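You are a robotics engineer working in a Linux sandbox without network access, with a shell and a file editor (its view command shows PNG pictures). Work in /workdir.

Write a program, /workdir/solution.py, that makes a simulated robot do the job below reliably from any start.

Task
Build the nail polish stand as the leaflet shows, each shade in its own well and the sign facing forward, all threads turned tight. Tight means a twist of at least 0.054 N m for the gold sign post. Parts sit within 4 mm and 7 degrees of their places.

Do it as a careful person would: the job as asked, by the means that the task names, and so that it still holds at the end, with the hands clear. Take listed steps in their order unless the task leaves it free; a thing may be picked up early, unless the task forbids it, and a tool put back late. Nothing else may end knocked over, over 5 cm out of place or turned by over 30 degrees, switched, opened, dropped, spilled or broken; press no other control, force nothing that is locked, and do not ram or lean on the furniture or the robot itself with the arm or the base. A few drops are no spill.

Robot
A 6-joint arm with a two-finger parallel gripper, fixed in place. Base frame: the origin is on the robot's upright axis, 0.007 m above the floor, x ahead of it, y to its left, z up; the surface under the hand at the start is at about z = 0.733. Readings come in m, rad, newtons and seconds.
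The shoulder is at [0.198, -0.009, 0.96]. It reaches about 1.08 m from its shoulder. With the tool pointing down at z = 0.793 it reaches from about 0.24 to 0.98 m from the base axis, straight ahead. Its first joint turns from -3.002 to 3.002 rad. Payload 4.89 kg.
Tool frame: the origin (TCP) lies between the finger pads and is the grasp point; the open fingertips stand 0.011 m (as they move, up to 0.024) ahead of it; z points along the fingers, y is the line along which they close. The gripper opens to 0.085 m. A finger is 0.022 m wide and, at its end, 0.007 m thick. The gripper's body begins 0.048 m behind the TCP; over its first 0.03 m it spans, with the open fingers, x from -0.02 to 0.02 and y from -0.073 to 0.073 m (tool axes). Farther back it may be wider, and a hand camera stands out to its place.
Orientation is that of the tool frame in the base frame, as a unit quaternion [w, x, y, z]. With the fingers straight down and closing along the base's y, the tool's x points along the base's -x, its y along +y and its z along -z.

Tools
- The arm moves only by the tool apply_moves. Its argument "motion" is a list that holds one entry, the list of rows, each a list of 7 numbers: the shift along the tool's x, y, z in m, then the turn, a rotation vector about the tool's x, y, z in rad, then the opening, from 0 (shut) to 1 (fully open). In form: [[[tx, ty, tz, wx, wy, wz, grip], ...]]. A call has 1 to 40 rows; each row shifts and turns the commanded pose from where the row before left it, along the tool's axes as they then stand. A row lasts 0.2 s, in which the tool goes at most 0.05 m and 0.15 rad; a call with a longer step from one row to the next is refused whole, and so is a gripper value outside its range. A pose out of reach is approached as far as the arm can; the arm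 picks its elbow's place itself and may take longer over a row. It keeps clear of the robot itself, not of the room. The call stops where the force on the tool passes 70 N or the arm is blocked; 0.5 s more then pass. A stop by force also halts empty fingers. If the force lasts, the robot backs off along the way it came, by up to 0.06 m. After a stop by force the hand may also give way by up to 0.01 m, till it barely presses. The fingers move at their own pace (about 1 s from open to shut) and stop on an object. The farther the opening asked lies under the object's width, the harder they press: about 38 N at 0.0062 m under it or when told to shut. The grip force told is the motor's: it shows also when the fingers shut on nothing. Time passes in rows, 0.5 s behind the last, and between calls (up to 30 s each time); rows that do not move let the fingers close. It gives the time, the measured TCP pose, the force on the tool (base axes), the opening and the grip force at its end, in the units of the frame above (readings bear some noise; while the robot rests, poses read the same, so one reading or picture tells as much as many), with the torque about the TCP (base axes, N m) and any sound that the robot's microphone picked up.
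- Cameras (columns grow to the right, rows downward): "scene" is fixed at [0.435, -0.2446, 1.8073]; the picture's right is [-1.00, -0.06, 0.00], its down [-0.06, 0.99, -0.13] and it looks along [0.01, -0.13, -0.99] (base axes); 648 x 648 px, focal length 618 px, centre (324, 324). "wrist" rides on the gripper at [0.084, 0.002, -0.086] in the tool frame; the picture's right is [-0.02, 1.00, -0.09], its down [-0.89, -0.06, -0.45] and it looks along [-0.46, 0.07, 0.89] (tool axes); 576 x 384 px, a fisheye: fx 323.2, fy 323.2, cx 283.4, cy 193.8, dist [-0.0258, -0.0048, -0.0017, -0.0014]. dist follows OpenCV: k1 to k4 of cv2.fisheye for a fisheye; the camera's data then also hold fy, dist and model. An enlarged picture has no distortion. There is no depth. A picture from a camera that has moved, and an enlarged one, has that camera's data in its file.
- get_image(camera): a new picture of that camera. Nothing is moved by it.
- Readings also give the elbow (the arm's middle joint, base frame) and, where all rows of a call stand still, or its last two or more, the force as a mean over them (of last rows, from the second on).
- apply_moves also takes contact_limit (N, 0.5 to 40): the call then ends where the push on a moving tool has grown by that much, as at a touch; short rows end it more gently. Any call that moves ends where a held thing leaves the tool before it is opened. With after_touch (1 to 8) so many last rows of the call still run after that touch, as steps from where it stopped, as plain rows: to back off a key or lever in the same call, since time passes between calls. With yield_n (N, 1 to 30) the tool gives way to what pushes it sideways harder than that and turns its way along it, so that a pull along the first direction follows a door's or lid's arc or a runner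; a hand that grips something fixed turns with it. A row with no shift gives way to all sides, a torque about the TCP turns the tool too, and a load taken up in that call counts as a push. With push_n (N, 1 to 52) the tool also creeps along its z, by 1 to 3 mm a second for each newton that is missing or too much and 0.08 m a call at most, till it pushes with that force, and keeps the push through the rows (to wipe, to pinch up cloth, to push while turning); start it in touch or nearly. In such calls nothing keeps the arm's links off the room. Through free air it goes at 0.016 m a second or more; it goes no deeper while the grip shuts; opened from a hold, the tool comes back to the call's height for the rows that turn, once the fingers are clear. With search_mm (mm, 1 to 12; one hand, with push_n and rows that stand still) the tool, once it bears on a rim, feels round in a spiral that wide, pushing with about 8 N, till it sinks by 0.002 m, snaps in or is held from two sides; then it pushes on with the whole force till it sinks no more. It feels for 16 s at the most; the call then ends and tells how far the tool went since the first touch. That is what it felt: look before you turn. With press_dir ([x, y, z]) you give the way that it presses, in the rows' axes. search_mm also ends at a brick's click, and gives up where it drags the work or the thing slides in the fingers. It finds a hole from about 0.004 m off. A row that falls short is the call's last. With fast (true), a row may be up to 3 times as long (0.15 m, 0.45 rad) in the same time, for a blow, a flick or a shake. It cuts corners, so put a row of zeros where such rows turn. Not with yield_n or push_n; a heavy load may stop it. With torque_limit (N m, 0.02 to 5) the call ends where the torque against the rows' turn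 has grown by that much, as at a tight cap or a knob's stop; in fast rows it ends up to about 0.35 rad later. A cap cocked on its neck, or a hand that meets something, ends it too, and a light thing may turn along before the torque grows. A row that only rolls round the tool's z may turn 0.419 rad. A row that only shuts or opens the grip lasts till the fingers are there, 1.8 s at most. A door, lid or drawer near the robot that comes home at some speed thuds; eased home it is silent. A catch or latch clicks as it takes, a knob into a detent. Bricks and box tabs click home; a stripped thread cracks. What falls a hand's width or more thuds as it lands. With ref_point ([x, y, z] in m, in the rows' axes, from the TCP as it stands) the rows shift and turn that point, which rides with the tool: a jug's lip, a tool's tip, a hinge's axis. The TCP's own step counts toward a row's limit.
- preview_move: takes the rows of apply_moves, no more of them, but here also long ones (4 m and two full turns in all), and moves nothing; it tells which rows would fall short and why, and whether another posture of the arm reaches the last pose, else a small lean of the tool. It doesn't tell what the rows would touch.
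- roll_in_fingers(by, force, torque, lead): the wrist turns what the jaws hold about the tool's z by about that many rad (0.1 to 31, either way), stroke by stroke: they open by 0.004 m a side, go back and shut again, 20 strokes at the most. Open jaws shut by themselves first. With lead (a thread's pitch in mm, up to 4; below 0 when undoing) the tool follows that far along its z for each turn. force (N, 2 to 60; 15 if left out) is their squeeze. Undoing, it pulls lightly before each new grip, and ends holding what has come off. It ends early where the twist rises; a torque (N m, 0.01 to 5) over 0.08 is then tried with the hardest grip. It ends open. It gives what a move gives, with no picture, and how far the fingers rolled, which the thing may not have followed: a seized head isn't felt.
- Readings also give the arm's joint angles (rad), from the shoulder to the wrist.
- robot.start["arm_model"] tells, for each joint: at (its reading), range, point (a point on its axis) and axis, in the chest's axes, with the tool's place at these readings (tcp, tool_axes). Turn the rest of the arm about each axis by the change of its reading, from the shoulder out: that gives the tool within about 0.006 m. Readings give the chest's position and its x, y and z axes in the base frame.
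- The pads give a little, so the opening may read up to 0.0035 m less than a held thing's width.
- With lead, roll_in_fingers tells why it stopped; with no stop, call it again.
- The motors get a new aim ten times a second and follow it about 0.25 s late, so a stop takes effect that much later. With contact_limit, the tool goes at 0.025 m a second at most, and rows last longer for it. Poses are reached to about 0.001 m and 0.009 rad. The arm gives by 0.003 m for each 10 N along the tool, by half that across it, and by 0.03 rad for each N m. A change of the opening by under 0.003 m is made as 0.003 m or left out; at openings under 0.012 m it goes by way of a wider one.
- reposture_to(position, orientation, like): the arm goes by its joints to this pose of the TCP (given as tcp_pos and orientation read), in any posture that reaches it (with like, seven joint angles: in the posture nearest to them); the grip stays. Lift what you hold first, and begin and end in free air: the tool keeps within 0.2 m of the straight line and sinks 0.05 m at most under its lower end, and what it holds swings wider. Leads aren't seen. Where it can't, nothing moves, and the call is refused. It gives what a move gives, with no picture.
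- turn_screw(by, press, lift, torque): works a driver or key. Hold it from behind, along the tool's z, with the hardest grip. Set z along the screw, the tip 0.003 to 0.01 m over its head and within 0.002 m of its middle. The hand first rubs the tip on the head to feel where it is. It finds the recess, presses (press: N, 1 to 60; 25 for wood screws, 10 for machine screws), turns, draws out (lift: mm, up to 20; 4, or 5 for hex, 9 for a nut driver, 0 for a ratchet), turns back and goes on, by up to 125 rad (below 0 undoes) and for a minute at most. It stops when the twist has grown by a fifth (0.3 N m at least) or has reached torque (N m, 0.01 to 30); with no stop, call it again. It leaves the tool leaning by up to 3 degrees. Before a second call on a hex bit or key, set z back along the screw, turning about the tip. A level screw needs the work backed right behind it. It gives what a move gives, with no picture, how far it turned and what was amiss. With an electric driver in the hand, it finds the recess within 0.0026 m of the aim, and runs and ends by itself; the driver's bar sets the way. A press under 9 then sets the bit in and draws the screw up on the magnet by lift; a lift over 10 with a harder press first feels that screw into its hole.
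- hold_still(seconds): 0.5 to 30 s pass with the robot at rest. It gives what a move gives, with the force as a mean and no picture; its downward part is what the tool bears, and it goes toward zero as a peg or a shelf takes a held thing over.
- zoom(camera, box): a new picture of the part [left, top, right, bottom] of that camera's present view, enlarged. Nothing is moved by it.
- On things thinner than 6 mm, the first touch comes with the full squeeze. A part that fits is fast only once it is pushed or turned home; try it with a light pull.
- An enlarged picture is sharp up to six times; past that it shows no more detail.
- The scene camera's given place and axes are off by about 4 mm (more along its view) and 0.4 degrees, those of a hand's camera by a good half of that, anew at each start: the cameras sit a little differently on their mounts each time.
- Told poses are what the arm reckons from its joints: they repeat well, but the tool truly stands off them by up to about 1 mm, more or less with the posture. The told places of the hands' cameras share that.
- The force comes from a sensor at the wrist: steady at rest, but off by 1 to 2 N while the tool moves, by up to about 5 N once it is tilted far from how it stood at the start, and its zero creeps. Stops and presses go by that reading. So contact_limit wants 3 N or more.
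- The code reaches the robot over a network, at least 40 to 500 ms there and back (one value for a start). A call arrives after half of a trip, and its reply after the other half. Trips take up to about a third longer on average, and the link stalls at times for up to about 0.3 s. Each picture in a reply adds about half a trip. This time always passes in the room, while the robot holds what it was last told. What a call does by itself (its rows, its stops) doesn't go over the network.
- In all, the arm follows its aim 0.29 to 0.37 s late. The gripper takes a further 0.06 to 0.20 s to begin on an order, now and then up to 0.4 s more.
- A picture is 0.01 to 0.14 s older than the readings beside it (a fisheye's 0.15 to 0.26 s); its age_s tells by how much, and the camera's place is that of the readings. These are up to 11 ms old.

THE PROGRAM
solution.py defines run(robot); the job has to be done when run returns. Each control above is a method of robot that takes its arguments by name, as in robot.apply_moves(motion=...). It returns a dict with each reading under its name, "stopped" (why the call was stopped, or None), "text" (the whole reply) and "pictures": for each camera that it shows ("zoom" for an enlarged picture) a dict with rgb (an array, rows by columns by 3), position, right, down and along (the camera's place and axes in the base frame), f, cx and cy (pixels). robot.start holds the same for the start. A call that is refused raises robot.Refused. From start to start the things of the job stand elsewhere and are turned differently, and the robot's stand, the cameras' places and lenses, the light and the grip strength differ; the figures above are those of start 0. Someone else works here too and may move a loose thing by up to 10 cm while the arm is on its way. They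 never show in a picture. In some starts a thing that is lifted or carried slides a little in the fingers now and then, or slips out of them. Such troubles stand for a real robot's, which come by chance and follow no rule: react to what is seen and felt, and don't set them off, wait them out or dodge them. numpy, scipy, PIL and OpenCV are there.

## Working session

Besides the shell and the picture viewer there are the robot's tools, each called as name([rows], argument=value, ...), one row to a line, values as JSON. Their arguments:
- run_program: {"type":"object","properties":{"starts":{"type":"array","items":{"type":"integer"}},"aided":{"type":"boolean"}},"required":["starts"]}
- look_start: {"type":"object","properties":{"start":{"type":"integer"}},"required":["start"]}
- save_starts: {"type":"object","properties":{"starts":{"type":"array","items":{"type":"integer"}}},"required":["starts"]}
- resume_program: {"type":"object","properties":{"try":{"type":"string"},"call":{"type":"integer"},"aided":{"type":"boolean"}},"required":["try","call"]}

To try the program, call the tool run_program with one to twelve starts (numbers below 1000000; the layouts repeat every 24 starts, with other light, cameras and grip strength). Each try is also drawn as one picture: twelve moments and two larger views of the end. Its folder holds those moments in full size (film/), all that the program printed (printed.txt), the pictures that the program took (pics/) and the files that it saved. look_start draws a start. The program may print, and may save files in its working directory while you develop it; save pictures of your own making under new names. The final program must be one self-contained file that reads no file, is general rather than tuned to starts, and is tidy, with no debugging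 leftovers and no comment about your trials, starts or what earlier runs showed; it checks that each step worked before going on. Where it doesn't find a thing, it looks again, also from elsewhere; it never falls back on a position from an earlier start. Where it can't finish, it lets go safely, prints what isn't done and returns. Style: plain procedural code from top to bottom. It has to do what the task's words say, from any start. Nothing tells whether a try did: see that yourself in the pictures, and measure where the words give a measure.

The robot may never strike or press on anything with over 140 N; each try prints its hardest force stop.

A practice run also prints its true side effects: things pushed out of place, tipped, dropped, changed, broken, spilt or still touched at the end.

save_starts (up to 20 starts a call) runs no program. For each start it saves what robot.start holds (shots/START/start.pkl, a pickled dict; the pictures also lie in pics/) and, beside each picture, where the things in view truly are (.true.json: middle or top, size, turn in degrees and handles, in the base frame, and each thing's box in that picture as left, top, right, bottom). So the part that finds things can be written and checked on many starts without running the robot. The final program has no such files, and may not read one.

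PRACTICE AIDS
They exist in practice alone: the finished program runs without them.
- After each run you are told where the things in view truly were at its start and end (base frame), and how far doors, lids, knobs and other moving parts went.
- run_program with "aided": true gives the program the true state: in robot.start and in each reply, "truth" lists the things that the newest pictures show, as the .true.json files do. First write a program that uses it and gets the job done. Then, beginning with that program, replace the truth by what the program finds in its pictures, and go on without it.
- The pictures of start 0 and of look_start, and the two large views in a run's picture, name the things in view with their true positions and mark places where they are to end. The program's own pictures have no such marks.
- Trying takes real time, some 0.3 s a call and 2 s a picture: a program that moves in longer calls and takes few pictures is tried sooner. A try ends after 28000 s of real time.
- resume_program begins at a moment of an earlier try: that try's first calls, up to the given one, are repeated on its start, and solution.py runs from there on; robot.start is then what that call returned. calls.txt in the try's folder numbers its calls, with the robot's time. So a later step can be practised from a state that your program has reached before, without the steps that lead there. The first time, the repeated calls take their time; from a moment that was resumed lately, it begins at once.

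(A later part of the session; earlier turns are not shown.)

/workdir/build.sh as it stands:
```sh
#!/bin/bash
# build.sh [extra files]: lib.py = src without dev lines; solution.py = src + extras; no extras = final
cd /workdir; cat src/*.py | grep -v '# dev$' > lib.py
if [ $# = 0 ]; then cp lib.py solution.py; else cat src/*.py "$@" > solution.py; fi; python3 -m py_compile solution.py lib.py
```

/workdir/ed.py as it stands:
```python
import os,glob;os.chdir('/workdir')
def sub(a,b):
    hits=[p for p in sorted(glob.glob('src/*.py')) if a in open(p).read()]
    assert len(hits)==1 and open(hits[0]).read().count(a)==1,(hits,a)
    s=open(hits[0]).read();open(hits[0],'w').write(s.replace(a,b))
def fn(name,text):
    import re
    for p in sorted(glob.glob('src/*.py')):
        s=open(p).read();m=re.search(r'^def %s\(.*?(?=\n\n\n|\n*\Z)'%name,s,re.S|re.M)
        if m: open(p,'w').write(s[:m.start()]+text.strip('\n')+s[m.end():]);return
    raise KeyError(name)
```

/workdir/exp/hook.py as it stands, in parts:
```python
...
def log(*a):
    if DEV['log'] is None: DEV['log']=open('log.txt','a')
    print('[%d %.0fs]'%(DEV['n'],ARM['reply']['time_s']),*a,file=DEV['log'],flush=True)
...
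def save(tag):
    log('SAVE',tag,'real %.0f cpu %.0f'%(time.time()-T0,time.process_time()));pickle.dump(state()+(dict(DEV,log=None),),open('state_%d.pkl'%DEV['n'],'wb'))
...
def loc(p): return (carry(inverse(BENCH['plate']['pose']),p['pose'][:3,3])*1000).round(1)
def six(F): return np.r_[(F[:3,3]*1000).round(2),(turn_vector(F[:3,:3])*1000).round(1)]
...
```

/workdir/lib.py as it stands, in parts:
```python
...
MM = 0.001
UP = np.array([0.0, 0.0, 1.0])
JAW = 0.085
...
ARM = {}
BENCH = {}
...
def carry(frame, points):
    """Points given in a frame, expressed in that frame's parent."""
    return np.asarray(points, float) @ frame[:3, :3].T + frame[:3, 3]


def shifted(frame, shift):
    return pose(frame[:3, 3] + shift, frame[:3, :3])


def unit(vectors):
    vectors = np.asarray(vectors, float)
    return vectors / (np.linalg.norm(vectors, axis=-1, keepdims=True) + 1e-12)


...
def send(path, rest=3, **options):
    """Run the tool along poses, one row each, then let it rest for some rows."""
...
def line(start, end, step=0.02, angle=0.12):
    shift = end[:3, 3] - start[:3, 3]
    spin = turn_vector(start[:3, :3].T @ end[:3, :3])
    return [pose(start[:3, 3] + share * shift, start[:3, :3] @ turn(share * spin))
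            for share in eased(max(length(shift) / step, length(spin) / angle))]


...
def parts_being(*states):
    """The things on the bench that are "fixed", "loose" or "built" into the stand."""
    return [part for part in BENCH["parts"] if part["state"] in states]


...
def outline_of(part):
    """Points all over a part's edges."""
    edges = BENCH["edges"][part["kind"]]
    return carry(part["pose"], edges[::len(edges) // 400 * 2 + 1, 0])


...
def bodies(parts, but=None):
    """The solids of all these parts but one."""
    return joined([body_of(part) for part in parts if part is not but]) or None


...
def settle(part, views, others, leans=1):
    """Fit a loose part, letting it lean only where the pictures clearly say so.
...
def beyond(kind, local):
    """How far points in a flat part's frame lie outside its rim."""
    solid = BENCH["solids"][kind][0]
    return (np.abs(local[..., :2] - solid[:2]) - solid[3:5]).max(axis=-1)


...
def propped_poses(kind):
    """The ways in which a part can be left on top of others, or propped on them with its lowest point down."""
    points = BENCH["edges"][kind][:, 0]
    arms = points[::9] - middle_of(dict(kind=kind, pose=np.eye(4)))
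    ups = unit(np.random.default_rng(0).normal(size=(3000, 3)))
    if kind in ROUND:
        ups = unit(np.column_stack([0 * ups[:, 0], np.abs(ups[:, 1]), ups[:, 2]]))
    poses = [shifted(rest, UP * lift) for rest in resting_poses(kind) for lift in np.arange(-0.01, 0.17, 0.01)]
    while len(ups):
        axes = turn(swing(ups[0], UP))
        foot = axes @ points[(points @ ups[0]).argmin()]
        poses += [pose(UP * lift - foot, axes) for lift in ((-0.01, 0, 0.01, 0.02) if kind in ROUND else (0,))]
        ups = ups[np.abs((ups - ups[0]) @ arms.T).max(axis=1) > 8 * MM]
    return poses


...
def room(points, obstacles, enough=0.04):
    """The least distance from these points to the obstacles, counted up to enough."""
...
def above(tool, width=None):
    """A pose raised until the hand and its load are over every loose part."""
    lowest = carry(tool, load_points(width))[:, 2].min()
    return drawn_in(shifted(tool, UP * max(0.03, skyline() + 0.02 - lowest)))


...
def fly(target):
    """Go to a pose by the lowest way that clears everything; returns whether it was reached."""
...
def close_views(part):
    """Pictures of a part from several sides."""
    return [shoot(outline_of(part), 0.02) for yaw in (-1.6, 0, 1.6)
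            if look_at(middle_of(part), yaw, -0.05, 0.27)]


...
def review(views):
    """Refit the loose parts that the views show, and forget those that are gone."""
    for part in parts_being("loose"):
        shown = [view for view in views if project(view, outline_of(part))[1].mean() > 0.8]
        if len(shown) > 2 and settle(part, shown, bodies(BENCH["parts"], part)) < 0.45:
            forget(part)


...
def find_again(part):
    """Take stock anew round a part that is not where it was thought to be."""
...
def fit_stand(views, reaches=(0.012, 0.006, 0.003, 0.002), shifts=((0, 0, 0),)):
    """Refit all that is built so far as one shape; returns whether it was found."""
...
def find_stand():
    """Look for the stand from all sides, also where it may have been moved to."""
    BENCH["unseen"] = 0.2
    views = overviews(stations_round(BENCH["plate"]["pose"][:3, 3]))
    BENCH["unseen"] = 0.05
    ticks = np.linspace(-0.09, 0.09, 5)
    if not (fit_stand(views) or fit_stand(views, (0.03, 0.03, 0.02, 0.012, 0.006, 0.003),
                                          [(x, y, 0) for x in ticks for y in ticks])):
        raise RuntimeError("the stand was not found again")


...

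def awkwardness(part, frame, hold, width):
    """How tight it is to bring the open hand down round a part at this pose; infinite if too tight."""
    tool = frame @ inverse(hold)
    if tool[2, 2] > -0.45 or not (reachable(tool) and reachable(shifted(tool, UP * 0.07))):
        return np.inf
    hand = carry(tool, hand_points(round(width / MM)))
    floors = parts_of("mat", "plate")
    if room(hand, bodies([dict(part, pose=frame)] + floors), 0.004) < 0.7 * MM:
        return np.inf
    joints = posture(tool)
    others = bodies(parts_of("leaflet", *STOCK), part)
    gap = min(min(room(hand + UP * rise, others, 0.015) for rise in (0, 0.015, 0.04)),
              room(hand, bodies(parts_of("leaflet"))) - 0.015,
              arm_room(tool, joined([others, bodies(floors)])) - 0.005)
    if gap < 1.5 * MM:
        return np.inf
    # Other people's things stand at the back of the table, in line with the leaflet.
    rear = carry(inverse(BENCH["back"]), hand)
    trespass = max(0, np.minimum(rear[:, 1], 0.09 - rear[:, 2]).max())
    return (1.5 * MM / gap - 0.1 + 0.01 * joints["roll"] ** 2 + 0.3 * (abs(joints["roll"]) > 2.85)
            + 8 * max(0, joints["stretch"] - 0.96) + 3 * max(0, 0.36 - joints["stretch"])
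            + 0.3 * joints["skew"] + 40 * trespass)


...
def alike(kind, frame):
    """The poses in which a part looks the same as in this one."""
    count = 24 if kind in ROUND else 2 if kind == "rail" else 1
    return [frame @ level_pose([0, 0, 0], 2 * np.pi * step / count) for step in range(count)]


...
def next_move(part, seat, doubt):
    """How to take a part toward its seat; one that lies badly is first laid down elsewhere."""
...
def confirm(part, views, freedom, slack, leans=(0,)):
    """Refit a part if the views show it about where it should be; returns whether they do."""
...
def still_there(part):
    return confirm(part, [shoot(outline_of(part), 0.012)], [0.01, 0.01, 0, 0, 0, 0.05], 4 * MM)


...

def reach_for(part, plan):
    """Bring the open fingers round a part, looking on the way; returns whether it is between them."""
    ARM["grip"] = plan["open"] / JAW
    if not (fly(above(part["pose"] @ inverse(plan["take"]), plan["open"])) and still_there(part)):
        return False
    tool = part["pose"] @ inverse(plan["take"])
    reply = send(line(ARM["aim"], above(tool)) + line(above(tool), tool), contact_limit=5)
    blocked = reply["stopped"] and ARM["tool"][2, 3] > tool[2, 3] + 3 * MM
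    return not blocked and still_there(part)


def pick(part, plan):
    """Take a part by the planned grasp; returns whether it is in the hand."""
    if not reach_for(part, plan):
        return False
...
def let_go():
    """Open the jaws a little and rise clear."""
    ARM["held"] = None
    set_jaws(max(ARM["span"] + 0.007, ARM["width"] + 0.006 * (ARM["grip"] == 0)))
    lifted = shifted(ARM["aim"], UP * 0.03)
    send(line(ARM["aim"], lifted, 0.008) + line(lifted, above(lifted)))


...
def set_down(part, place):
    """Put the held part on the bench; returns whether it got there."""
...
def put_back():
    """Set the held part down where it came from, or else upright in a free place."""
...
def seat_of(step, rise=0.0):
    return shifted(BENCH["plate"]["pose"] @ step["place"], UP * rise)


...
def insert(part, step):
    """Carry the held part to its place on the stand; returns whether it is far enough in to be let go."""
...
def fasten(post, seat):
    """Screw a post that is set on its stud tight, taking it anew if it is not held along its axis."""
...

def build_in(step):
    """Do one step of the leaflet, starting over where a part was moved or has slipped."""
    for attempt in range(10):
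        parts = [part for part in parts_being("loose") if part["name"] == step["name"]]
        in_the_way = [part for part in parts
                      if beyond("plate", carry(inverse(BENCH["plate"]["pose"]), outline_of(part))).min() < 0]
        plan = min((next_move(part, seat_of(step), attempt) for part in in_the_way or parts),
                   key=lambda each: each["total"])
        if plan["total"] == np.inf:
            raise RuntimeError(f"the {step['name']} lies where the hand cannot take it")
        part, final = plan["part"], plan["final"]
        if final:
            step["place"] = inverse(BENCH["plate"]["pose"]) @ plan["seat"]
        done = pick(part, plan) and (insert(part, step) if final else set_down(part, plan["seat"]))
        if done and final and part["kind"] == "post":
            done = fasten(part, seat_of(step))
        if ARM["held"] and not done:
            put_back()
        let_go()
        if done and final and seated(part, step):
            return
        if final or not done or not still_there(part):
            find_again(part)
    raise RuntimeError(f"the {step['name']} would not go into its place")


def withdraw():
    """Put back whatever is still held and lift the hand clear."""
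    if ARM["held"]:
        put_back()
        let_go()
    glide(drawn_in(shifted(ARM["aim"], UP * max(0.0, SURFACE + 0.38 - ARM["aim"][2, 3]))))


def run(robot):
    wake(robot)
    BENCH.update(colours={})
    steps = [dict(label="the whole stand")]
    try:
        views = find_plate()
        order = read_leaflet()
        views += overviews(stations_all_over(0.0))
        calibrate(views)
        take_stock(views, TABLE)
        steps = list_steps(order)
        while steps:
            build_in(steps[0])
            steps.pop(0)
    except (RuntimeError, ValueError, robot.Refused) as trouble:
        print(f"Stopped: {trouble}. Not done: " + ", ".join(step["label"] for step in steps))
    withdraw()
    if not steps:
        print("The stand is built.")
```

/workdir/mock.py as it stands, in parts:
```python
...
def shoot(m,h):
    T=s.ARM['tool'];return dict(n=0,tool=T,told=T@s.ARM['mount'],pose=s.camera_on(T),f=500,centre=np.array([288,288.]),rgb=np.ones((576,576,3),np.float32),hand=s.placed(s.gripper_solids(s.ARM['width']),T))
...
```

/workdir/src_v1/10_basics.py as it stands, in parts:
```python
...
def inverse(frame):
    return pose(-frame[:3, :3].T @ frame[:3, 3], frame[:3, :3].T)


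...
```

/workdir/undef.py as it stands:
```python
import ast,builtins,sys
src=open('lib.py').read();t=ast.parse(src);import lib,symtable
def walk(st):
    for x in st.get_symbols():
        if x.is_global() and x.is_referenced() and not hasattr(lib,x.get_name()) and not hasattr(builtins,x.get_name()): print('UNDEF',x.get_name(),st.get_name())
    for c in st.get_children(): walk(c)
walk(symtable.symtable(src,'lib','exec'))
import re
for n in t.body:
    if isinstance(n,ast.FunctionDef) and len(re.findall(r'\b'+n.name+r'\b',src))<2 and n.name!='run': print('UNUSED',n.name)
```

```bash
cd /workdir && cat > tmp/p9.py <<'EOF'
from ed import *
sub('> 8 * MM]\n    return poses','> 9 * MM]\n    return poses')
sub('settle(part, shown, bodies(BENCH["parts"], part)) < 0.45','settle(part, shown, bodies(BENCH["parts"], part), 5) < 0.45')
fn('seated','''
def in_place(part, step):
    """Whether a part's pose is that of a step's seat, upright or leaning in its play."""
    feet = carry(part["pose"], step["feet"])
    return part["pose"][2, 2] > np.cos(0.1) and any(
        np.linalg.norm(feet - carry(seat, step["feet"]), axis=1).max() < 2.8 * MM
        for seat in alike(part["kind"], seat_of(step)))


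def shown_seated(part, step, views):
    """Whether these views show a part in its place."""
    part["pose"] = seat_of(step)
    there = confirm(part, views, [0.002] * 3 + [0.03] * 3, 6 * MM, (0, 0.055)) and in_place(part, step)
    part["pose"] = seat_of(step)
    return there


def seated(part, step):
    """Whether a part that was just let go is in its place; in doubt it gets a closer look."""
    for closer in (False, True):
        part["pose"] = seat_of(step)
        views = close_views(part) if closer else [shoot(outline_of(part), 0.04)]
        fit_stand(views)
        if shown_seated(part, step, views):
            return True
    return False
''')
fn('build_in','''
def build_in(step):
    """Do one step of the leaflet, starting over where a part was moved or has slipped; returns the part."""
    for attempt in range(10):
        parts = [part for part in parts_being("loose") if part["name"] == step["name"]]
        in_the_way = [part for part in parts
                      if beyond("plate", carry(inverse(BENCH["plate"]["pose"]), outline_of(part))).min() < 0]
        for part in in_the_way:
            if part["kind"] != "post" and in_place(part, step):
                return part
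        plan = min((next_move(part, seat_of(step), attempt) for part in in_the_way or parts),
                   key=lambda each: each["total"])
        if plan["total"] == np.inf:
            raise RuntimeError(f"the {step['name']} lies where the hand cannot take it")
        part, final = plan["part"], plan["final"]
        log("STEP", step["label"], attempt, loc(part), final, "cost %.2f total %.2f spare %.3f" % (plan["cost"], plan["total"], plan["open"] - plan["width"]), "" if final else loc(dict(pose=plan["seat"])))  # dev
        if final:
            step["place"] = inverse(BENCH["plate"]["pose"]) @ plan["seat"]
        done = pick(part, plan) and (insert(part, step) if final else set_down(part, plan["seat"]))
        if done and final and part["kind"] == "post":
            done = fasten(part, seat_of(step))
        if ARM["held"] and not done:
            put_back()
        let_go()
        if done and final and seated(part, step):
            return part
        if final or not done or not still_there(part):
            find_again(part)
    raise RuntimeError(f"the {step['name']} would not go into its place")


def inspect(steps):
    """Look the stand over from all sides, and reopen the steps whose parts have left their places."""
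    views = find_stand()
    lost = [step for step in steps if step["name"] != "post" and not shown_seated(step["part"], step, views)]
    for part in [step.pop("part") for step in lost]:
        find_again(part)


def open_steps(steps):
    return [step for step in steps if "part" not in step]
''')
sub('''        while steps:
            build_in(steps[0])
            steps.pop(0)
            save("step")  # dev
''','''        for _ in range(2):
            for step in open_steps(steps):
                step["part"] = build_in(step)
                step["part"].update(state="built", pose=seat_of(step))
                save("step")  # dev
            inspect(steps)
            if not open_steps(steps):
                break
''')
sub('''        print(f"Stopped: {trouble}. Not done: " + ", ".join(step["label"] for step in steps))
    withdraw()
    if not steps:
        print("The stand is built.")''','''        print(f"Stopped: {trouble}.")
    withdraw()
    undone = ", ".join(step["label"] for step in open_steps(steps))
    print(f"Not done: {undone}." if undone else "The stand is built.")''')
sub('''"""Look for the stand from all sides, also where it may have been moved to."""''','''"""Look for the stand from all sides, also where it may have been moved to; returns the views."""''')
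sub('''        raise RuntimeError("the stand was not found again")''','''        raise RuntimeError("the stand was not found again")
    return views''')
# approach
sub('''def awkwardness(''','''def way_in(tool):
    """The steepest direction from which the open fingers slide past a part without brushing it."""
    return unit(UP - tool[2, 1] * tool[:3, 1])


def awkwardness(''')
sub('room(hand + UP * rise, others, 0.015) for rise in (0, 0.015, 0.04)','room(hand + way_in(tool) * rise, others, 0.015) for rise in (0, 0.015, 0.04)')
fn('reach_for','''
def reach_for(part, plan):
    """Bring the open fingers round a part, looking on the way; returns whether it is between them."""
    ARM["grip"] = plan["open"] / JAW
    tool = part["pose"] @ inverse(plan["take"])
    if not (fly(above(shifted(tool, way_in(tool) * 0.025), plan["open"])) and still_there(part)):
        return False
    tool = part["pose"] @ inverse(plan["take"])
    entry = shifted(tool, way_in(tool) * 0.025)
    reply = send(line(ARM["aim"], above(entry)) + line(above(entry), entry) + line(entry, tool), contact_limit=5)
    if reply["stopped"]: log("  touched", six(inverse(tool) @ ARM["tool"]), reply["wrist_force"])  # dev
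    blocked = reply["stopped"] and ARM["tool"][2, 3] > tool[2, 3] + 3 * MM
    return not blocked and still_there(part)
''')
EOF
PYTHONPATH=. python3 tmp/p9.py; ./build.sh exp/hook.py; python3 undef.py; export OMP_NUM_THREADS=1 OPENBLAS_NUM_THREADS=1; python3 mock.py 0 0 0; python3 mock.py 17 1 0.03; cat tmp/t2.py | head -30
```

```text
0
The stand is built.
sim time 848.0271508514468 calls 254
3
The stand is built.
sim time 1013.7510432073303 calls 308
import sys;sys.path.insert(0,'/workdir')
from dev import *
import lib
from lib import *
lib.overviews=lambda s:[];lib.close_views=lambda p:[]
for i in map(int,sys.argv[1:]):
    D=load(i);fake(D);D,known=loadcal(i);t=time.time()
    plate=dict(kind='plate',name='plate',state='built',pose=known[0]['pose'])
    BENCH.update(plate=plate,parts=[plate,dict(kind='mat',state='fixed',pose=plate['pose'])],colours={},unseen=.2)
    v=D['leaf'][0];m,order,c=read_key(v);place_leaflet(v,c)
    _spot=lib.spot
    def sp(*a):
        r=_spot(*a);print('  ',a[0],[round(p['match'],2) for p in r]);return r
    lib.spot=sp
    try: take_stock(D['cal']+D['survey'],TABLE)
    except RuntimeError as e: print(e)
    lib.spot=_spot
    print(i,'yaw %.1f'%np.degrees(heading(BENCH['back'][:3,0])),'slope %.1f'%np.degrees(np.arcsin(parts_of('leaflet')[0]['pose'][2,1])),'%.0fs'%(time.time()-t),flush=True)
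    BENCH['order']=order
    pickle.dump(({k:v for k,v in ARM.items() if k!='robot'},{k:v for k,v in BENCH.items() if k not in('edges','solids')}),open(f'data/bench{i}.pkl','wb'))
```

```bash
cd /workdir && cat > tmp/p10.py <<'EOF'
from ed import *
sub('''    lost = [step for step in steps if step["name"] != "post" and not shown_seated(step["part"], step, views)]
''','''    lost = [step for step in steps if step["name"] != "post"
            and not (shown_seated(step["part"], step, views) or seated(step["part"], step))]
''')
sub('''        print(f"Stopped: {trouble}.")
    withdraw()
    undone = ", ".join(step["label"] for step in open_steps(steps))
    print(f"Not done: {undone}." if undone else "The stand is built.")''','''        undone = [step["label"] for step in open_steps(steps)] + ["the closing check"]
        print(f"Stopped: {trouble}. Not done: {', '.join(undone)}.")
    withdraw()''')
sub('''        for _ in range(2):
            for step in open_steps(steps):
                step["part"] = build_in(step)
                step["part"].update(state="built", pose=seat_of(step))
                save("step")  # dev
            inspect(steps)
            if not open_steps(steps):
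                break
''','''        build(steps)
        print("The stand is built.")
''')
sub('''def withdraw():''','''def build(steps):
    """Do the steps in their order and check that all of them still hold."""
    for _ in range(2):
        for step in open_steps(steps):
            step["part"] = build_in(step)
            step["part"].update(state="built", pose=seat_of(step))
            save("step")  # dev
        inspect(steps)
        if not open_steps(steps):
            return
    raise RuntimeError("some parts do not stay in their places")


def withdraw():''')
EOF
PYTHONPATH=. python3 tmp/p10.py; ./build.sh exp/hook.py; python3 undef.py; export OMP_NUM_THREADS=1 OPENBLAS_NUM_THREADS=1; python3 mock.py 0 0 0; sed 's/^    pickle.dump.*//; s/    try: take_stock(D/    calibrate(D["cal"]+D["survey"])\n    try: take_stock(D/; s/for p in r\]);return/for p in r][-5:],end="");return/' tmp/t2.py > tmp/t2b.py; (timeout 550 python3 tmp/t2b.py 0 1 2 4 9 10 > tmp/o1.txt 2>&1 & timeout 550 python3 tmp/t2b.py 15 16 17 20 22 23 > tmp/o2.txt 2>&1; wait); cat tmp/o1.txt tmp/o2.txt
```

```text
0
The stand is built.
sim time 848.0271508514468 calls 254
   rail [0.86, 0.79, 0.79]   post [0.9, 0.85, 0.3]   side [0.81, 0.76]   bottle [0.74, 0.74, 0.74, 0.7, 0.61]   sign [0.79]0 yaw -177.2 slope 60.4 50s
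   rail [0.86, 0.86, 0.85]   post [0.89, 0.86, 0.47, 0.39]   side [0.82, 0.78]   bottle [0.74, 0.72, 0.65, 0.43, 0.38]   sign [0.85]1 yaw 170.9 slope 58.4 49s
   rail [0.93, 0.91, 0.81]   post [0.93, 0.91, 0.48, 0.46]   side [0.83, 0.82]   bottle [0.8, 0.8, 0.78, 0.64, 0.32]   sign [0.87]2 yaw 176.2 slope 61.0 45s
   rail [0.84, 0.83, 0.83]   post [0.81, 0.77, 0.44, 0.37]   side [0.81, 0.77, 0.38, 0.31]   bottle [0.77, 0.73, 0.69, 0.6, 0.36]   sign [0.79, 0.45]4 yaw 167.2 slope 57.5 45s
   rail [0.9, 0.83, 0.83]   post [0.87, 0.83, 0.43, 0.42]   side [0.81, 0.79, 0.43, 0.4]   bottle [0.75, 0.73, 0.72, 0.63, 0.35]   sign [0.85]9 yaw -140.8 slope 59.1 50s
   rail [0.86, 0.86, 0.83]   post [0.87, 0.84, 0.38, 0.37]   side [0.78, 0.75]   bottle [0.74, 0.73, 0.72, 0.64, 0.42]   sign [0.8]10 yaw 176.2 slope 61.9 47s
   rail [0.94, 0.93, 0.91]   post [0.92, 0.91, 0.43, 0.38]   side [0.84, 0.84, 0.45]   bottle [0.83, 0.82, 0.82, 0.8, 0.8]   sign [0.85]15 yaw -93.5 slope 59.6 42s
   rail [0.88, 0.86, 0.83]   post [0.92, 0.87, 0.46, 0.42]   side [0.83, 0.78]   bottle [0.8, 0.74, 0.73, 0.71, 0.39]   sign [0.78]16 yaw -172.2 slope 57.2 46s
   rail [0.9, 0.9, 0.87]   post [0.91, 0.87, 0.4, 0.3]   side [0.85, 0.85]   bottle [0.77, 0.75, 0.75, 0.67, 0.39]   sign [0.68, 0.38]17 yaw 179.7 slope 58.9 52s
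   rail [0.86, 0.85, 0.78]   post [0.93, 0.88, 0.36, 0.36]   side [0.82, 0.8, 0.39]   bottle [0.78, 0.77, 0.71, 0.34, 0.32]   sign [0.9]20 yaw -177.7 slope 63.2 46s
   rail [0.93, 0.92, 0.89]   post [0.89, 0.81, 0.42, 0.34]   side [0.79, 0.78]   bottle [0.8, 0.78, 0.78, 0.77, 0.75]   sign [0.87]22 yaw -173.1 slope 60.8 45s
   rail [0.88, 0.87, 0.83]   post [0.9, 0.88, 0.37, 0.35]   side [0.84, 0.83, 0.3]   bottle [0.78, 0.76, 0.7, 0.33, 0.32]   sign [0.79, 0.35]23 yaw -176.5 slope 59.6 51s
```

run_program(starts=[27,47,46,36])

```text
start 27: the program ran to its end; ended at 1213 s after 503 calls; force stops 0; side effects: none; picture: runs/026_start27/film.png
truly, at the start (base frame, m): pink stepped side middle [0.177, -0.513, 0.8], turned -92.0 degrees; pink stepped side middle [0.175, -0.569, 0.8], turned -92.0 degrees; cream bottle rail middle [0.139, -0.319, 0.757], turned -5.0 degrees; cream bottle rail middle [0.146, -0.376, 0.757], turned -4.0 degrees; cream bottle rail middle [0.136, -0.441, 0.757], turned -10.0 degrees; red nail polish middle [0.706, -0.508, 0.784], turned 74.0 degrees; orange nail polish middle [0.678, -0.369, 0.784], turned -57.0 degrees; yellow nail polish middle [0.366, -0.343, 0.784], turned -113.0 degrees; pink nail polish middle [0.44, -0.292, 0.784], turned -137.0 degrees; green nail polish middle [0.403, -0.313, 0.784], turned 137.0 degrees; teal nail polish middle [0.65, -0.302, 0.784], turned -129.0 degrees; blue nail polish middle [0.763, -0.405, 0.784], turned -110.0 degrees; purple nail polish middle [0.599, -0.435, 0.784], turned 64.0 degrees; white nail polish middle [0.769, -0.525, 0.784], turned -34.0 degrees; grey nail polish middle [0.465, -0.34, 0.784], turned -174.0 degrees; brown nail polish middle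 [0.737, -0.347, 0.784], turned 12.0 degrees
truly, at the end (base frame, m): pink stepped side middle [0.507, -0.473, 0.804], turned 174.0 degrees; pink stepped side middle [0.313, -0.455, 0.804], turned 175.0 degrees; cream bottle rail middle [0.41, -0.464, 0.817], turned -6.0 degrees; cream bottle rail middle [0.406, -0.51, 0.848], turned -6.0 degrees; cream bottle rail middle [0.415, -0.419, 0.785], turned -5.0 degrees; red nail polish middle [0.48, -0.425, 0.816], turned 72.0 degrees; orange nail polish middle [0.437, -0.421, 0.816], turned -54.0 degrees; yellow nail polish middle [0.393, -0.417, 0.816], turned -112.0 degrees; pink nail polish middle [0.349, -0.413, 0.816], turned -136.0 degrees; green nail polish middle [0.475, -0.471, 0.848], turned 160.0 degrees; teal nail polish middle [0.433, -0.467, 0.848], turned -136.0 degrees; blue nail polish middle [0.389, -0.462, 0.848], turned -107.0 degrees; purple nail polish middle [0.345, -0.458, 0.848], turned 65.0 degrees; white nail polish middle [0.471, -0.517, 0.88], turned -38.0 degrees; grey nail polish middle [0.427, -0.512, 0.88], turned -175.0 degrees; brown nail polish middle [0.384, -0.507, 0.88], turned 9.0 degrees
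The stand is built.

start 47: the program ran to its end; ended at 1512 s after 575 calls; force stops 0; side effects: none; picture: runs/026_start47/film.png
truly, at the start (base frame, m): pink stepped side middle [0.208, -0.518, 0.793], turned -93.0 degrees; pink stepped side middle [0.206, -0.572, 0.793], turned -93.0 degrees; cream bottle rail middle [0.182, -0.32, 0.752], turned -2.0 degrees; cream bottle rail middle [0.152, -0.378, 0.752], turned -3.0 degrees; cream bottle rail middle [0.159, -0.454, 0.752], turned -2.0 degrees; red nail polish middle [0.786, -0.483, 0.779], turned -31.0 degrees; orange nail polish middle [0.551, -0.358, 0.779], turned -102.0 degrees; yellow nail polish middle [0.757, -0.413, 0.779], turned -72.0 degrees; pink nail polish middle [0.673, -0.293, 0.766], turned 92.0 degrees; green nail polish middle [0.362, -0.352, 0.779], turned 103.0 degrees; teal nail polish middle [0.506, -0.344, 0.779], turned -95.0 degrees; blue nail polish middle [0.645, -0.337, 0.779], turned -140.0 degrees; purple nail polish middle [0.566, -0.512, 0.779], turned 93.0 degrees; white nail polish middle [0.786, -0.568, 0.779], turned -123.0 degrees; grey nail polish middle [0.409, -0.315, 0.779], turned -90.0 degrees; brown nail polish middle [0.501, -0.284, 0.766], turned 144.0 degrees
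truly, at the end (base frame, m): pink stepped side middle [0.518, -0.478, 0.797], turned 178.0 degrees; pink stepped side middle [0.332, -0.47, 0.797], turned 178.0 degrees; cream bottle rail middle [0.423, -0.518, 0.84], turned -3.0 degrees; cream bottle rail middle [0.425, -0.474, 0.81], turned -2.0 degrees; cream bottle rail middle [0.427, -0.431, 0.779], turned -3.0 degrees; red nail polish middle [0.49, -0.434, 0.809], turned -32.0 degrees; orange nail polish middle [0.448, -0.431, 0.809], turned -111.0 degrees; yellow nail polish middle [0.406, -0.429, 0.809], turned -70.0 degrees; pink nail polish middle [0.364, -0.428, 0.809], turned 93.0 degrees; green nail polish middle [0.488, -0.477, 0.84], turned 107.0 degrees; teal nail polish middle [0.446, -0.475, 0.84], turned -124.0 degrees; blue nail polish middle [0.404, -0.474, 0.84], turned -144.0 degrees; purple nail polish middle [0.362, -0.471, 0.84], turned 171.0 degrees; white nail polish middle [0.486, -0.521, 0.87], turned -148.0 degrees; grey nail polish middle [0.444, -0.519, 0.87], turned -92.0 degrees; brown nail polish middle [0.402, -0.518, 0.87], turned 140.0 degrees
The stand is built.

start 46: the program ran to its end; ended at 1213 s after 508 calls; force stops 0; side effects: none; picture: runs/026_start46/film.png
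truly, at the start (base frame, m): pink stepped side middle [0.314, -0.513, 0.795], turned -90.0 degrees; pink stepped side middle [0.298, -0.586, 0.795], turned -87.0 degrees; cream bottle rail middle [0.263, -0.32, 0.753], turned -1.0 degrees; cream bottle rail middle [0.261, -0.383, 0.753], turned 0.0 degrees; cream bottle rail middle [0.258, -0.456, 0.753], turned 7.0 degrees; red nail polish middle [0.868, -0.286, 0.78], turned -160.0 degrees; orange nail polish middle [0.929, -0.305, 0.767], turned 59.0 degrees; yellow nail polish middle [0.697, -0.312, 0.78], turned -42.0 degrees; pink nail polish middle [0.682, -0.419, 0.78], turned -22.0 degrees; green nail polish middle [0.902, -0.367, 0.78], turned 86.0 degrees; teal nail polish middle [0.736, -0.495, 0.78], turned 165.0 degrees; blue nail polish middle [0.482, -0.31, 0.78], turned -75.0 degrees; purple nail polish middle [0.434, -0.35, 0.78], turned 97.0 degrees; white nail polish middle [0.615, -0.286, 0.78], turned -61.0 degrees; grey nail polish middle [0.927, -0.48, 0.767], turned 53.0 degrees; brown nail polish middle [0.762, -0.282, 0.78], turned 170.0 degrees
truly, at the end (base frame, m): pink stepped side middle [0.438, -0.454, 0.799], turned 180.0 degrees; pink stepped side middle [0.63, -0.455, 0.799], turned 179.0 degrees; cream bottle rail middle [0.534, -0.499, 0.843], turned 0.0 degrees; cream bottle rail middle [0.534, -0.455, 0.812], turned 0.0 degrees; cream bottle rail middle [0.534, -0.41, 0.78], turned 0.0 degrees; red nail polish middle [0.599, -0.411, 0.811], turned -165.0 degrees; orange nail polish middle [0.556, -0.41, 0.811], turned 5.0 degrees; yellow nail polish middle [0.513, -0.41, 0.811], turned -47.0 degrees; pink nail polish middle [0.47, -0.41, 0.811], turned -25.0 degrees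; green nail polish middle [0.598, -0.455, 0.842], turned 29.0 degrees; teal nail polish middle [0.556, -0.455, 0.842], turned 160.0 degrees; blue nail polish middle [0.513, -0.455, 0.842], turned -83.0 degrees; purple nail polish middle [0.47, -0.455, 0.842], turned 102.0 degrees; white nail polish middle [0.598, -0.5, 0.874], turned -73.0 degrees; grey nail polish middle [0.556, -0.499, 0.874], turned 48.0 degrees; brown nail polish middle [0.512, -0.499, 0.874], turned 169.0 degrees
The stand is built.

start 36: the program ran to its end; ended at 1253 s after 484 calls; force stops 0; side effects: none; picture: runs/026_start36/film.png
truly, at the start (base frame, m): pink stepped side middle [0.348, -0.58, 0.805], turned -85.0 degrees; pink stepped side middle [0.353, -0.636, 0.805], turned -85.0 degrees; cream bottle rail middle [0.307, -0.371, 0.763], turned 9.0 degrees; cream bottle rail middle [0.284, -0.443, 0.763], turned -163.0 degrees; cream bottle rail middle [0.294, -0.526, 0.763], turned 8.0 degrees; red nail polish middle [0.606, -0.361, 0.79], turned -52.0 degrees; orange nail polish middle [0.818, -0.537, 0.79], turned -142.0 degrees; yellow nail polish middle [0.941, -0.452, 0.79], turned 106.0 degrees; pink nail polish middle [0.661, -0.372, 0.79], turned 51.0 degrees; green nail polish middle [0.923, -0.541, 0.79], turned 83.0 degrees; teal nail polish middle [0.771, -0.308, 0.79], turned 164.0 degrees; blue nail polish middle [0.733, -0.438, 0.79], turned 36.0 degrees; purple nail polish middle [0.534, -0.337, 0.79], turned 142.0 degrees; white nail polish middle [0.915, -0.336, 0.79], turned 19.0 degrees; grey nail polish middle [0.454, -0.39, 0.79], turned -45.0 degrees; brown nail polish middle [0.867, -0.317, 0.79], turned 43.0 degrees
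truly, at the end (base frame, m): pink stepped side middle [0.663, -0.497, 0.81], turned -176.0 degrees; pink stepped side middle [0.47, -0.512, 0.81], turned -176.0 degrees; cream bottle rail middle [0.57, -0.55, 0.854], turned 4.0 degrees; cream bottle rail middle [0.567, -0.505, 0.822], turned -176.0 degrees; cream bottle rail middle [0.563, -0.459, 0.791], turned 4.0 degrees; red nail polish middle [0.629, -0.453, 0.822], turned -52.0 degrees; orange nail polish middle [0.585, -0.458, 0.822], turned 172.0 degrees; yellow nail polish middle [0.541, -0.461, 0.822], turned 87.0 degrees; pink nail polish middle [0.498, -0.464, 0.822], turned 53.0 degrees; green nail polish middle [0.632, -0.501, 0.854], turned 105.0 degrees; teal nail polish middle [0.589, -0.504, 0.854], turned 165.0 degrees; blue nail polish middle [0.545, -0.507, 0.854], turned 37.0 degrees; purple nail polish middle [0.501, -0.51, 0.854], turned 141.0 degrees; white nail polish middle [0.635, -0.546, 0.885], turned -11.0 degrees; grey nail polish middle [0.591, -0.548, 0.885], turned -37.0 degrees; brown nail polish middle [0.548, -0.552, 0.885], turned 52.0 degrees
Stopped: the sign lies where the hand cannot take it. Not done: sign, the closing check.
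```

```bash
cd /workdir && python3 sm.py 27 47 46 36 | cut -c1-190
```

```text
===== /workdir/runs/026_start27
   rail 3 [0.93, 0.92, 0.9];   post 2 [0.93, 0.91, 0.46, 0.43];   side 2 [0.86, 0.84, 0.4];   bottle 12 [0.89, 0.88, 0.83, 0.83, 0.83, 0.81, 0.82, 0.8, 0.79, 0.79, 0.76, 0.68, 0.34];   sign 
[106 346s] stand 106 0.87 [ -3.08 -1.01 -0.01 -0. -0. -23.4 ] <left post
[135 492s] stand 135 0.92 [ -2.75 2.8 -0.01 -0. -0. -35.9 ] <right post
[144 518s] hold 144 0.87 [-0.6 -0.12 5.68 -0.7 36.2 0.1 ] 0.0059 <left side
[195 616s] STEP middle rail 0 [ 282.9 -129.5 -15.8] True cost 1.03 total 2.70 spare 0.005  
[313 848s] hold 313 0.66 [ 3.07 0.14 9.77 -0.5 -0. 0.1 ] 0.0141 <black bottle
[492 1181s] glance sign 492 0.89 [-0.43 0.29 0.08 57.7 12.5 1.2 ] <sign
[502 1209s] glance sign 494 0.89 [-0.29 0.34 1.34 58.2 -1.6 2.8 ] <sign
R18.1 R2.26 0.26 0.00 R17.9 R2.30 0.30 0.02 | glance 0.74/0.87; hold 0.63/0.81; stand 0.79/0.91; gap post 3.30/3.70; gap side -0.35/0.93; gap rail -0.35/0.00; gap bottle -6.60/-0.25; gap sig
===== /workdir/runs/026_start47
   rail 3 [0.91, 0.89, 0.87];   post 2 [0.92, 0.92, 0.36, 0.38];   side 2 [0.85, 0.85, 0.4];   bottle 12 [0.9, 0.84, 0.83, 0.85, 0.84, 0.84, 0.83, 0.83, 0.83, 0.82, 0.76, 0.71, 0.3, 0.31];  
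[161 594s] hold 161 0.62 [ 4.8 0.18 5.85 1. 0. -1.2 ] 0.0056 <right side
[162 594s] astopped in row 15: the held thing left the tool <right side
[162 599s] FLY stopped in row 15: the held thing left the tool [ -38.01 -46.27 -29.65 1.9 3.7 -627.8 ] [ 0.284 -0.5178 0.8999] <right side
[164 605s] FIND AGAIN side [147.1 30.6 74.7] <right side
   side 1 [0.82]
[174 632s] found side 0.82 [157.2 78.4 -15.3] [ 0.2643 -0.5549 0.7931] [0. 0. 1.] <right side
[174 632s] STEP right side 1 [157.2 78.4 -15.4] True cost 0.04 total 0.10 spare 0.016  
[202 700s] hold 202 0.97 [-0.09 -0.04 2.18 0.2 -0. -0.3 ] 0.038 <front rail
[293 886s] hold 293 0.65 [ 1.68 0.02 -1.36 0. -0. -0. ] 0.014 <grey bottle
[423 1154s] hold 423 0.82 [ 0.39 -0.09 12.53 0.5 -0. 0. ] 0.0137 <red bottle
[424 1154s] heard: thud|stopped in row 16: the held thing left the tool <red bottle
[424 1158s] FLY stopped in row 16: the held thing left the tool [-7.46 58. -0.87 -6.8 -1.3 13.5 ] [ 0.5473 -0.4433 0.9126] <red bottle
[426 1164s] FIND AGAIN red bottle [-121.3 -46.1 74.2] <red bottle
   bottle 1 [0.82]
[436 1191s] found bottle 0.82 [-189. -37.1 -15.8] [ 0.6148 -0.4551 0.7783] [-0. 0. 1.] <red bottle
[436 1191s] named red bottle [145.2231 49.8311 61.0576] [132.4575 46.8042 58.0859] <red bottle
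[436 1191s] STEP red bottle 1 [-189. -37.1 -15.7] True cost 0.02 total 0.04 spare 0.016  
[452 1225s] hold 452 0.67 [ 1.69 -0.03 -1.29 0.1 -0. -0.1 ] 0.014 <red bottle
[473 1265s] hold 473 0.67 [ 1.63 0.01 -1.32 -0.3 -0. 0. ] 0.0137 <orange bottle
[515 1352s] STEP sign 0 [ 5.2 173.2 -8.8] False cost 0.00 total 6.53 spare 0.016 [-286.7 -51.3 -3.9] 
[530 1397s] STEP sign 1 [-287.6 -51.3 -3.9] False cost 0.76 total 3.90 spare 0.016 [ 239.8 -130.1 -15.3] 
[545 1436s] STEP sign 2 [ 240.4 -129.8 -15.3] True cost 0.03 total 0.26 spare 0.016  
[564 1478s] glance sign 564 0.91 [-0.05 0.31 0.43 32.3 5.4 -2.1 ] <sign
[574 1507s] glance sign 566 0.92 [ 0.04 0.41 0.64 30.6 1.6 -2.4 ] <sign
R18.1 R5.39 0.18 0.01 R18.3 R5.28 0.30 0.02 | glance 0.75/0.87; hold 0.62/0.82; stand 0.83/0.92; gap post 4.10/4.25; gap side -0.05/0.03; gap rail -0.25/0.15; gap bottle -0.50/-0.30; gap sig
===== /workdir/runs/026_start46
   rail 3 [0.85, 0.84, 0.83];   post 2 [0.91, 0.86, 0.3];   side 2 [0.8, 0.8];   bottle 12 [0.89, 0.89, 0.85, 0.81, 0.81, 0.79, 0.75, 0.74, 0.74, 0.75, 0.74, 0.73];   sign 1 [0.85]
[497 1182s] glance sign 497 0.91 [-0.3 0.67 0.47 27.2 5.6 -2.5 ] <sign
R17.9 R3.49 0.27 0.02 R18.1 R3.24 0.10 0.01 | glance 0.67/0.86; hold 0.64/0.82; stand 0.76/0.90; gap post 3.70/3.90; gap side 0.35/0.38; gap rail -0.40/-0.25; gap bottle -0.30/0.25; gap sign
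===== /workdir/runs/026_start36
   rail 3 [0.85, 0.84, 0.79];   post 2 [0.88, 0.87, 0.39, 0.29];   side 2 [0.84, 0.8, 0.35];   bottle 12 [0.88, 0.84, 0.82, 0.83, 0.82, 0.82, 0.81, 0.78, 0.77, 0.77, 0.71, 0.67, 0.34];   sig
[309 883s] hold 309 0.68 [ 2.11 -0.31 -1.98 1.7 0. -0.1 ] 0.0145 <black bottle
[312 889s] STEP green bottle 0 [-353.5 51.7 -15.5] False cost 0.60 total 3.86 spare 0.016 [ 123.2 -130. -15.5] 
[326 925s] STEP green bottle 1 [ 123. -130.6 -15.5] True cost 0.02 total 0.04 spare 0.016  
[399 1061s] hold 399 0.66 [ 2.17 -0.19 -1.48 0.6 -0. -0.1 ] 0.0141 <purple bottle
[483 1218s] glance pink bottle 483 0.82 [-0.16 0.61 1.09 28.5 1.3 -0.2 ] <pink bottle
[483 1218s] Traceback (most recent call last): <pink bottle
  File "solution.py", line 1878, in run
    build(steps)
    ~~~~~^^^^^^^
  File "solution.py", line 1847, in build
    step["part"] = build_in(step)
                   ~~~~~~~~^^^^^^
  File "solution.py", line 1812, in build_in
    raise RuntimeError(f"the {step['name']} lies where the hand cannot take it")
RuntimeError: the sign lies where the hand cannot take it
R18.1 R6.63 0.20 0.00 R18.1 R6.63 0.11 0.00 | glance 0.82/0.88; hold 0.64/0.81; stand 0.80/0.90; gap post 3.90/4.05; gap side -0.25/-0.17; gap rail -0.50/-0.35; gap bottle -1.10/-0.35 [483 1
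```

```bash
cd /workdir && grep "found sign" runs/026_start36/log.txt runs/023_start*/log.txt | cut -c1-200; ls runs/026_start36/*.pkl | tail -3; python3 - <<'EOF'
import cv2
im=cv2.imread('/workdir/runs/026_start36/film.png');print(im.shape)
h=im.shape[0];cv2.imwrite('/workdir/tmp/a.png',im[h//2:])
EOF
```

```text
runs/026_start36/log.txt:[76 171s]   found sign 0.81 [-232.   156.1  -27.6] [ 0.8101 -0.652   0.7689] [ 0. -0.  1.]
runs/023_start32/log.txt:[76 154s]   found sign 0.81 [-110.   153.1  -26.7] [ 0.4131 -0.7835  0.7713] [0. 0. 1.]
runs/023_start33/log.txt:[76 165s]   found sign 0.78 [-113.   181.4  -28.4] [ 0.8222 -0.1669  0.7606] [ 0. -0.  1.]
runs/023_start33/log.txt:[528 1350s]   found sign 0.8 [-125.9  201.4  -15.8] [ 0.8276 -0.1555  0.743 ] [0. 1. 0.]
runs/023_start39/log.txt:[76 164s]   found sign 0.76 [-175.5  183.6  -26.4] [0.6799 0.5046 0.768 ] [-0. -0.  1.]
runs/023_start40/log.txt:[76 162s]   found sign 0.83 [-269.9  115.   -15.7] [ 0.7882 -0.6428  0.7897] [-0. -0.  1.]
runs/026_start36/state_464.pkl
runs/026_start36/state_483.pkl
runs/026_start36/state_76.pkl
(1000, 1280, 3)
```

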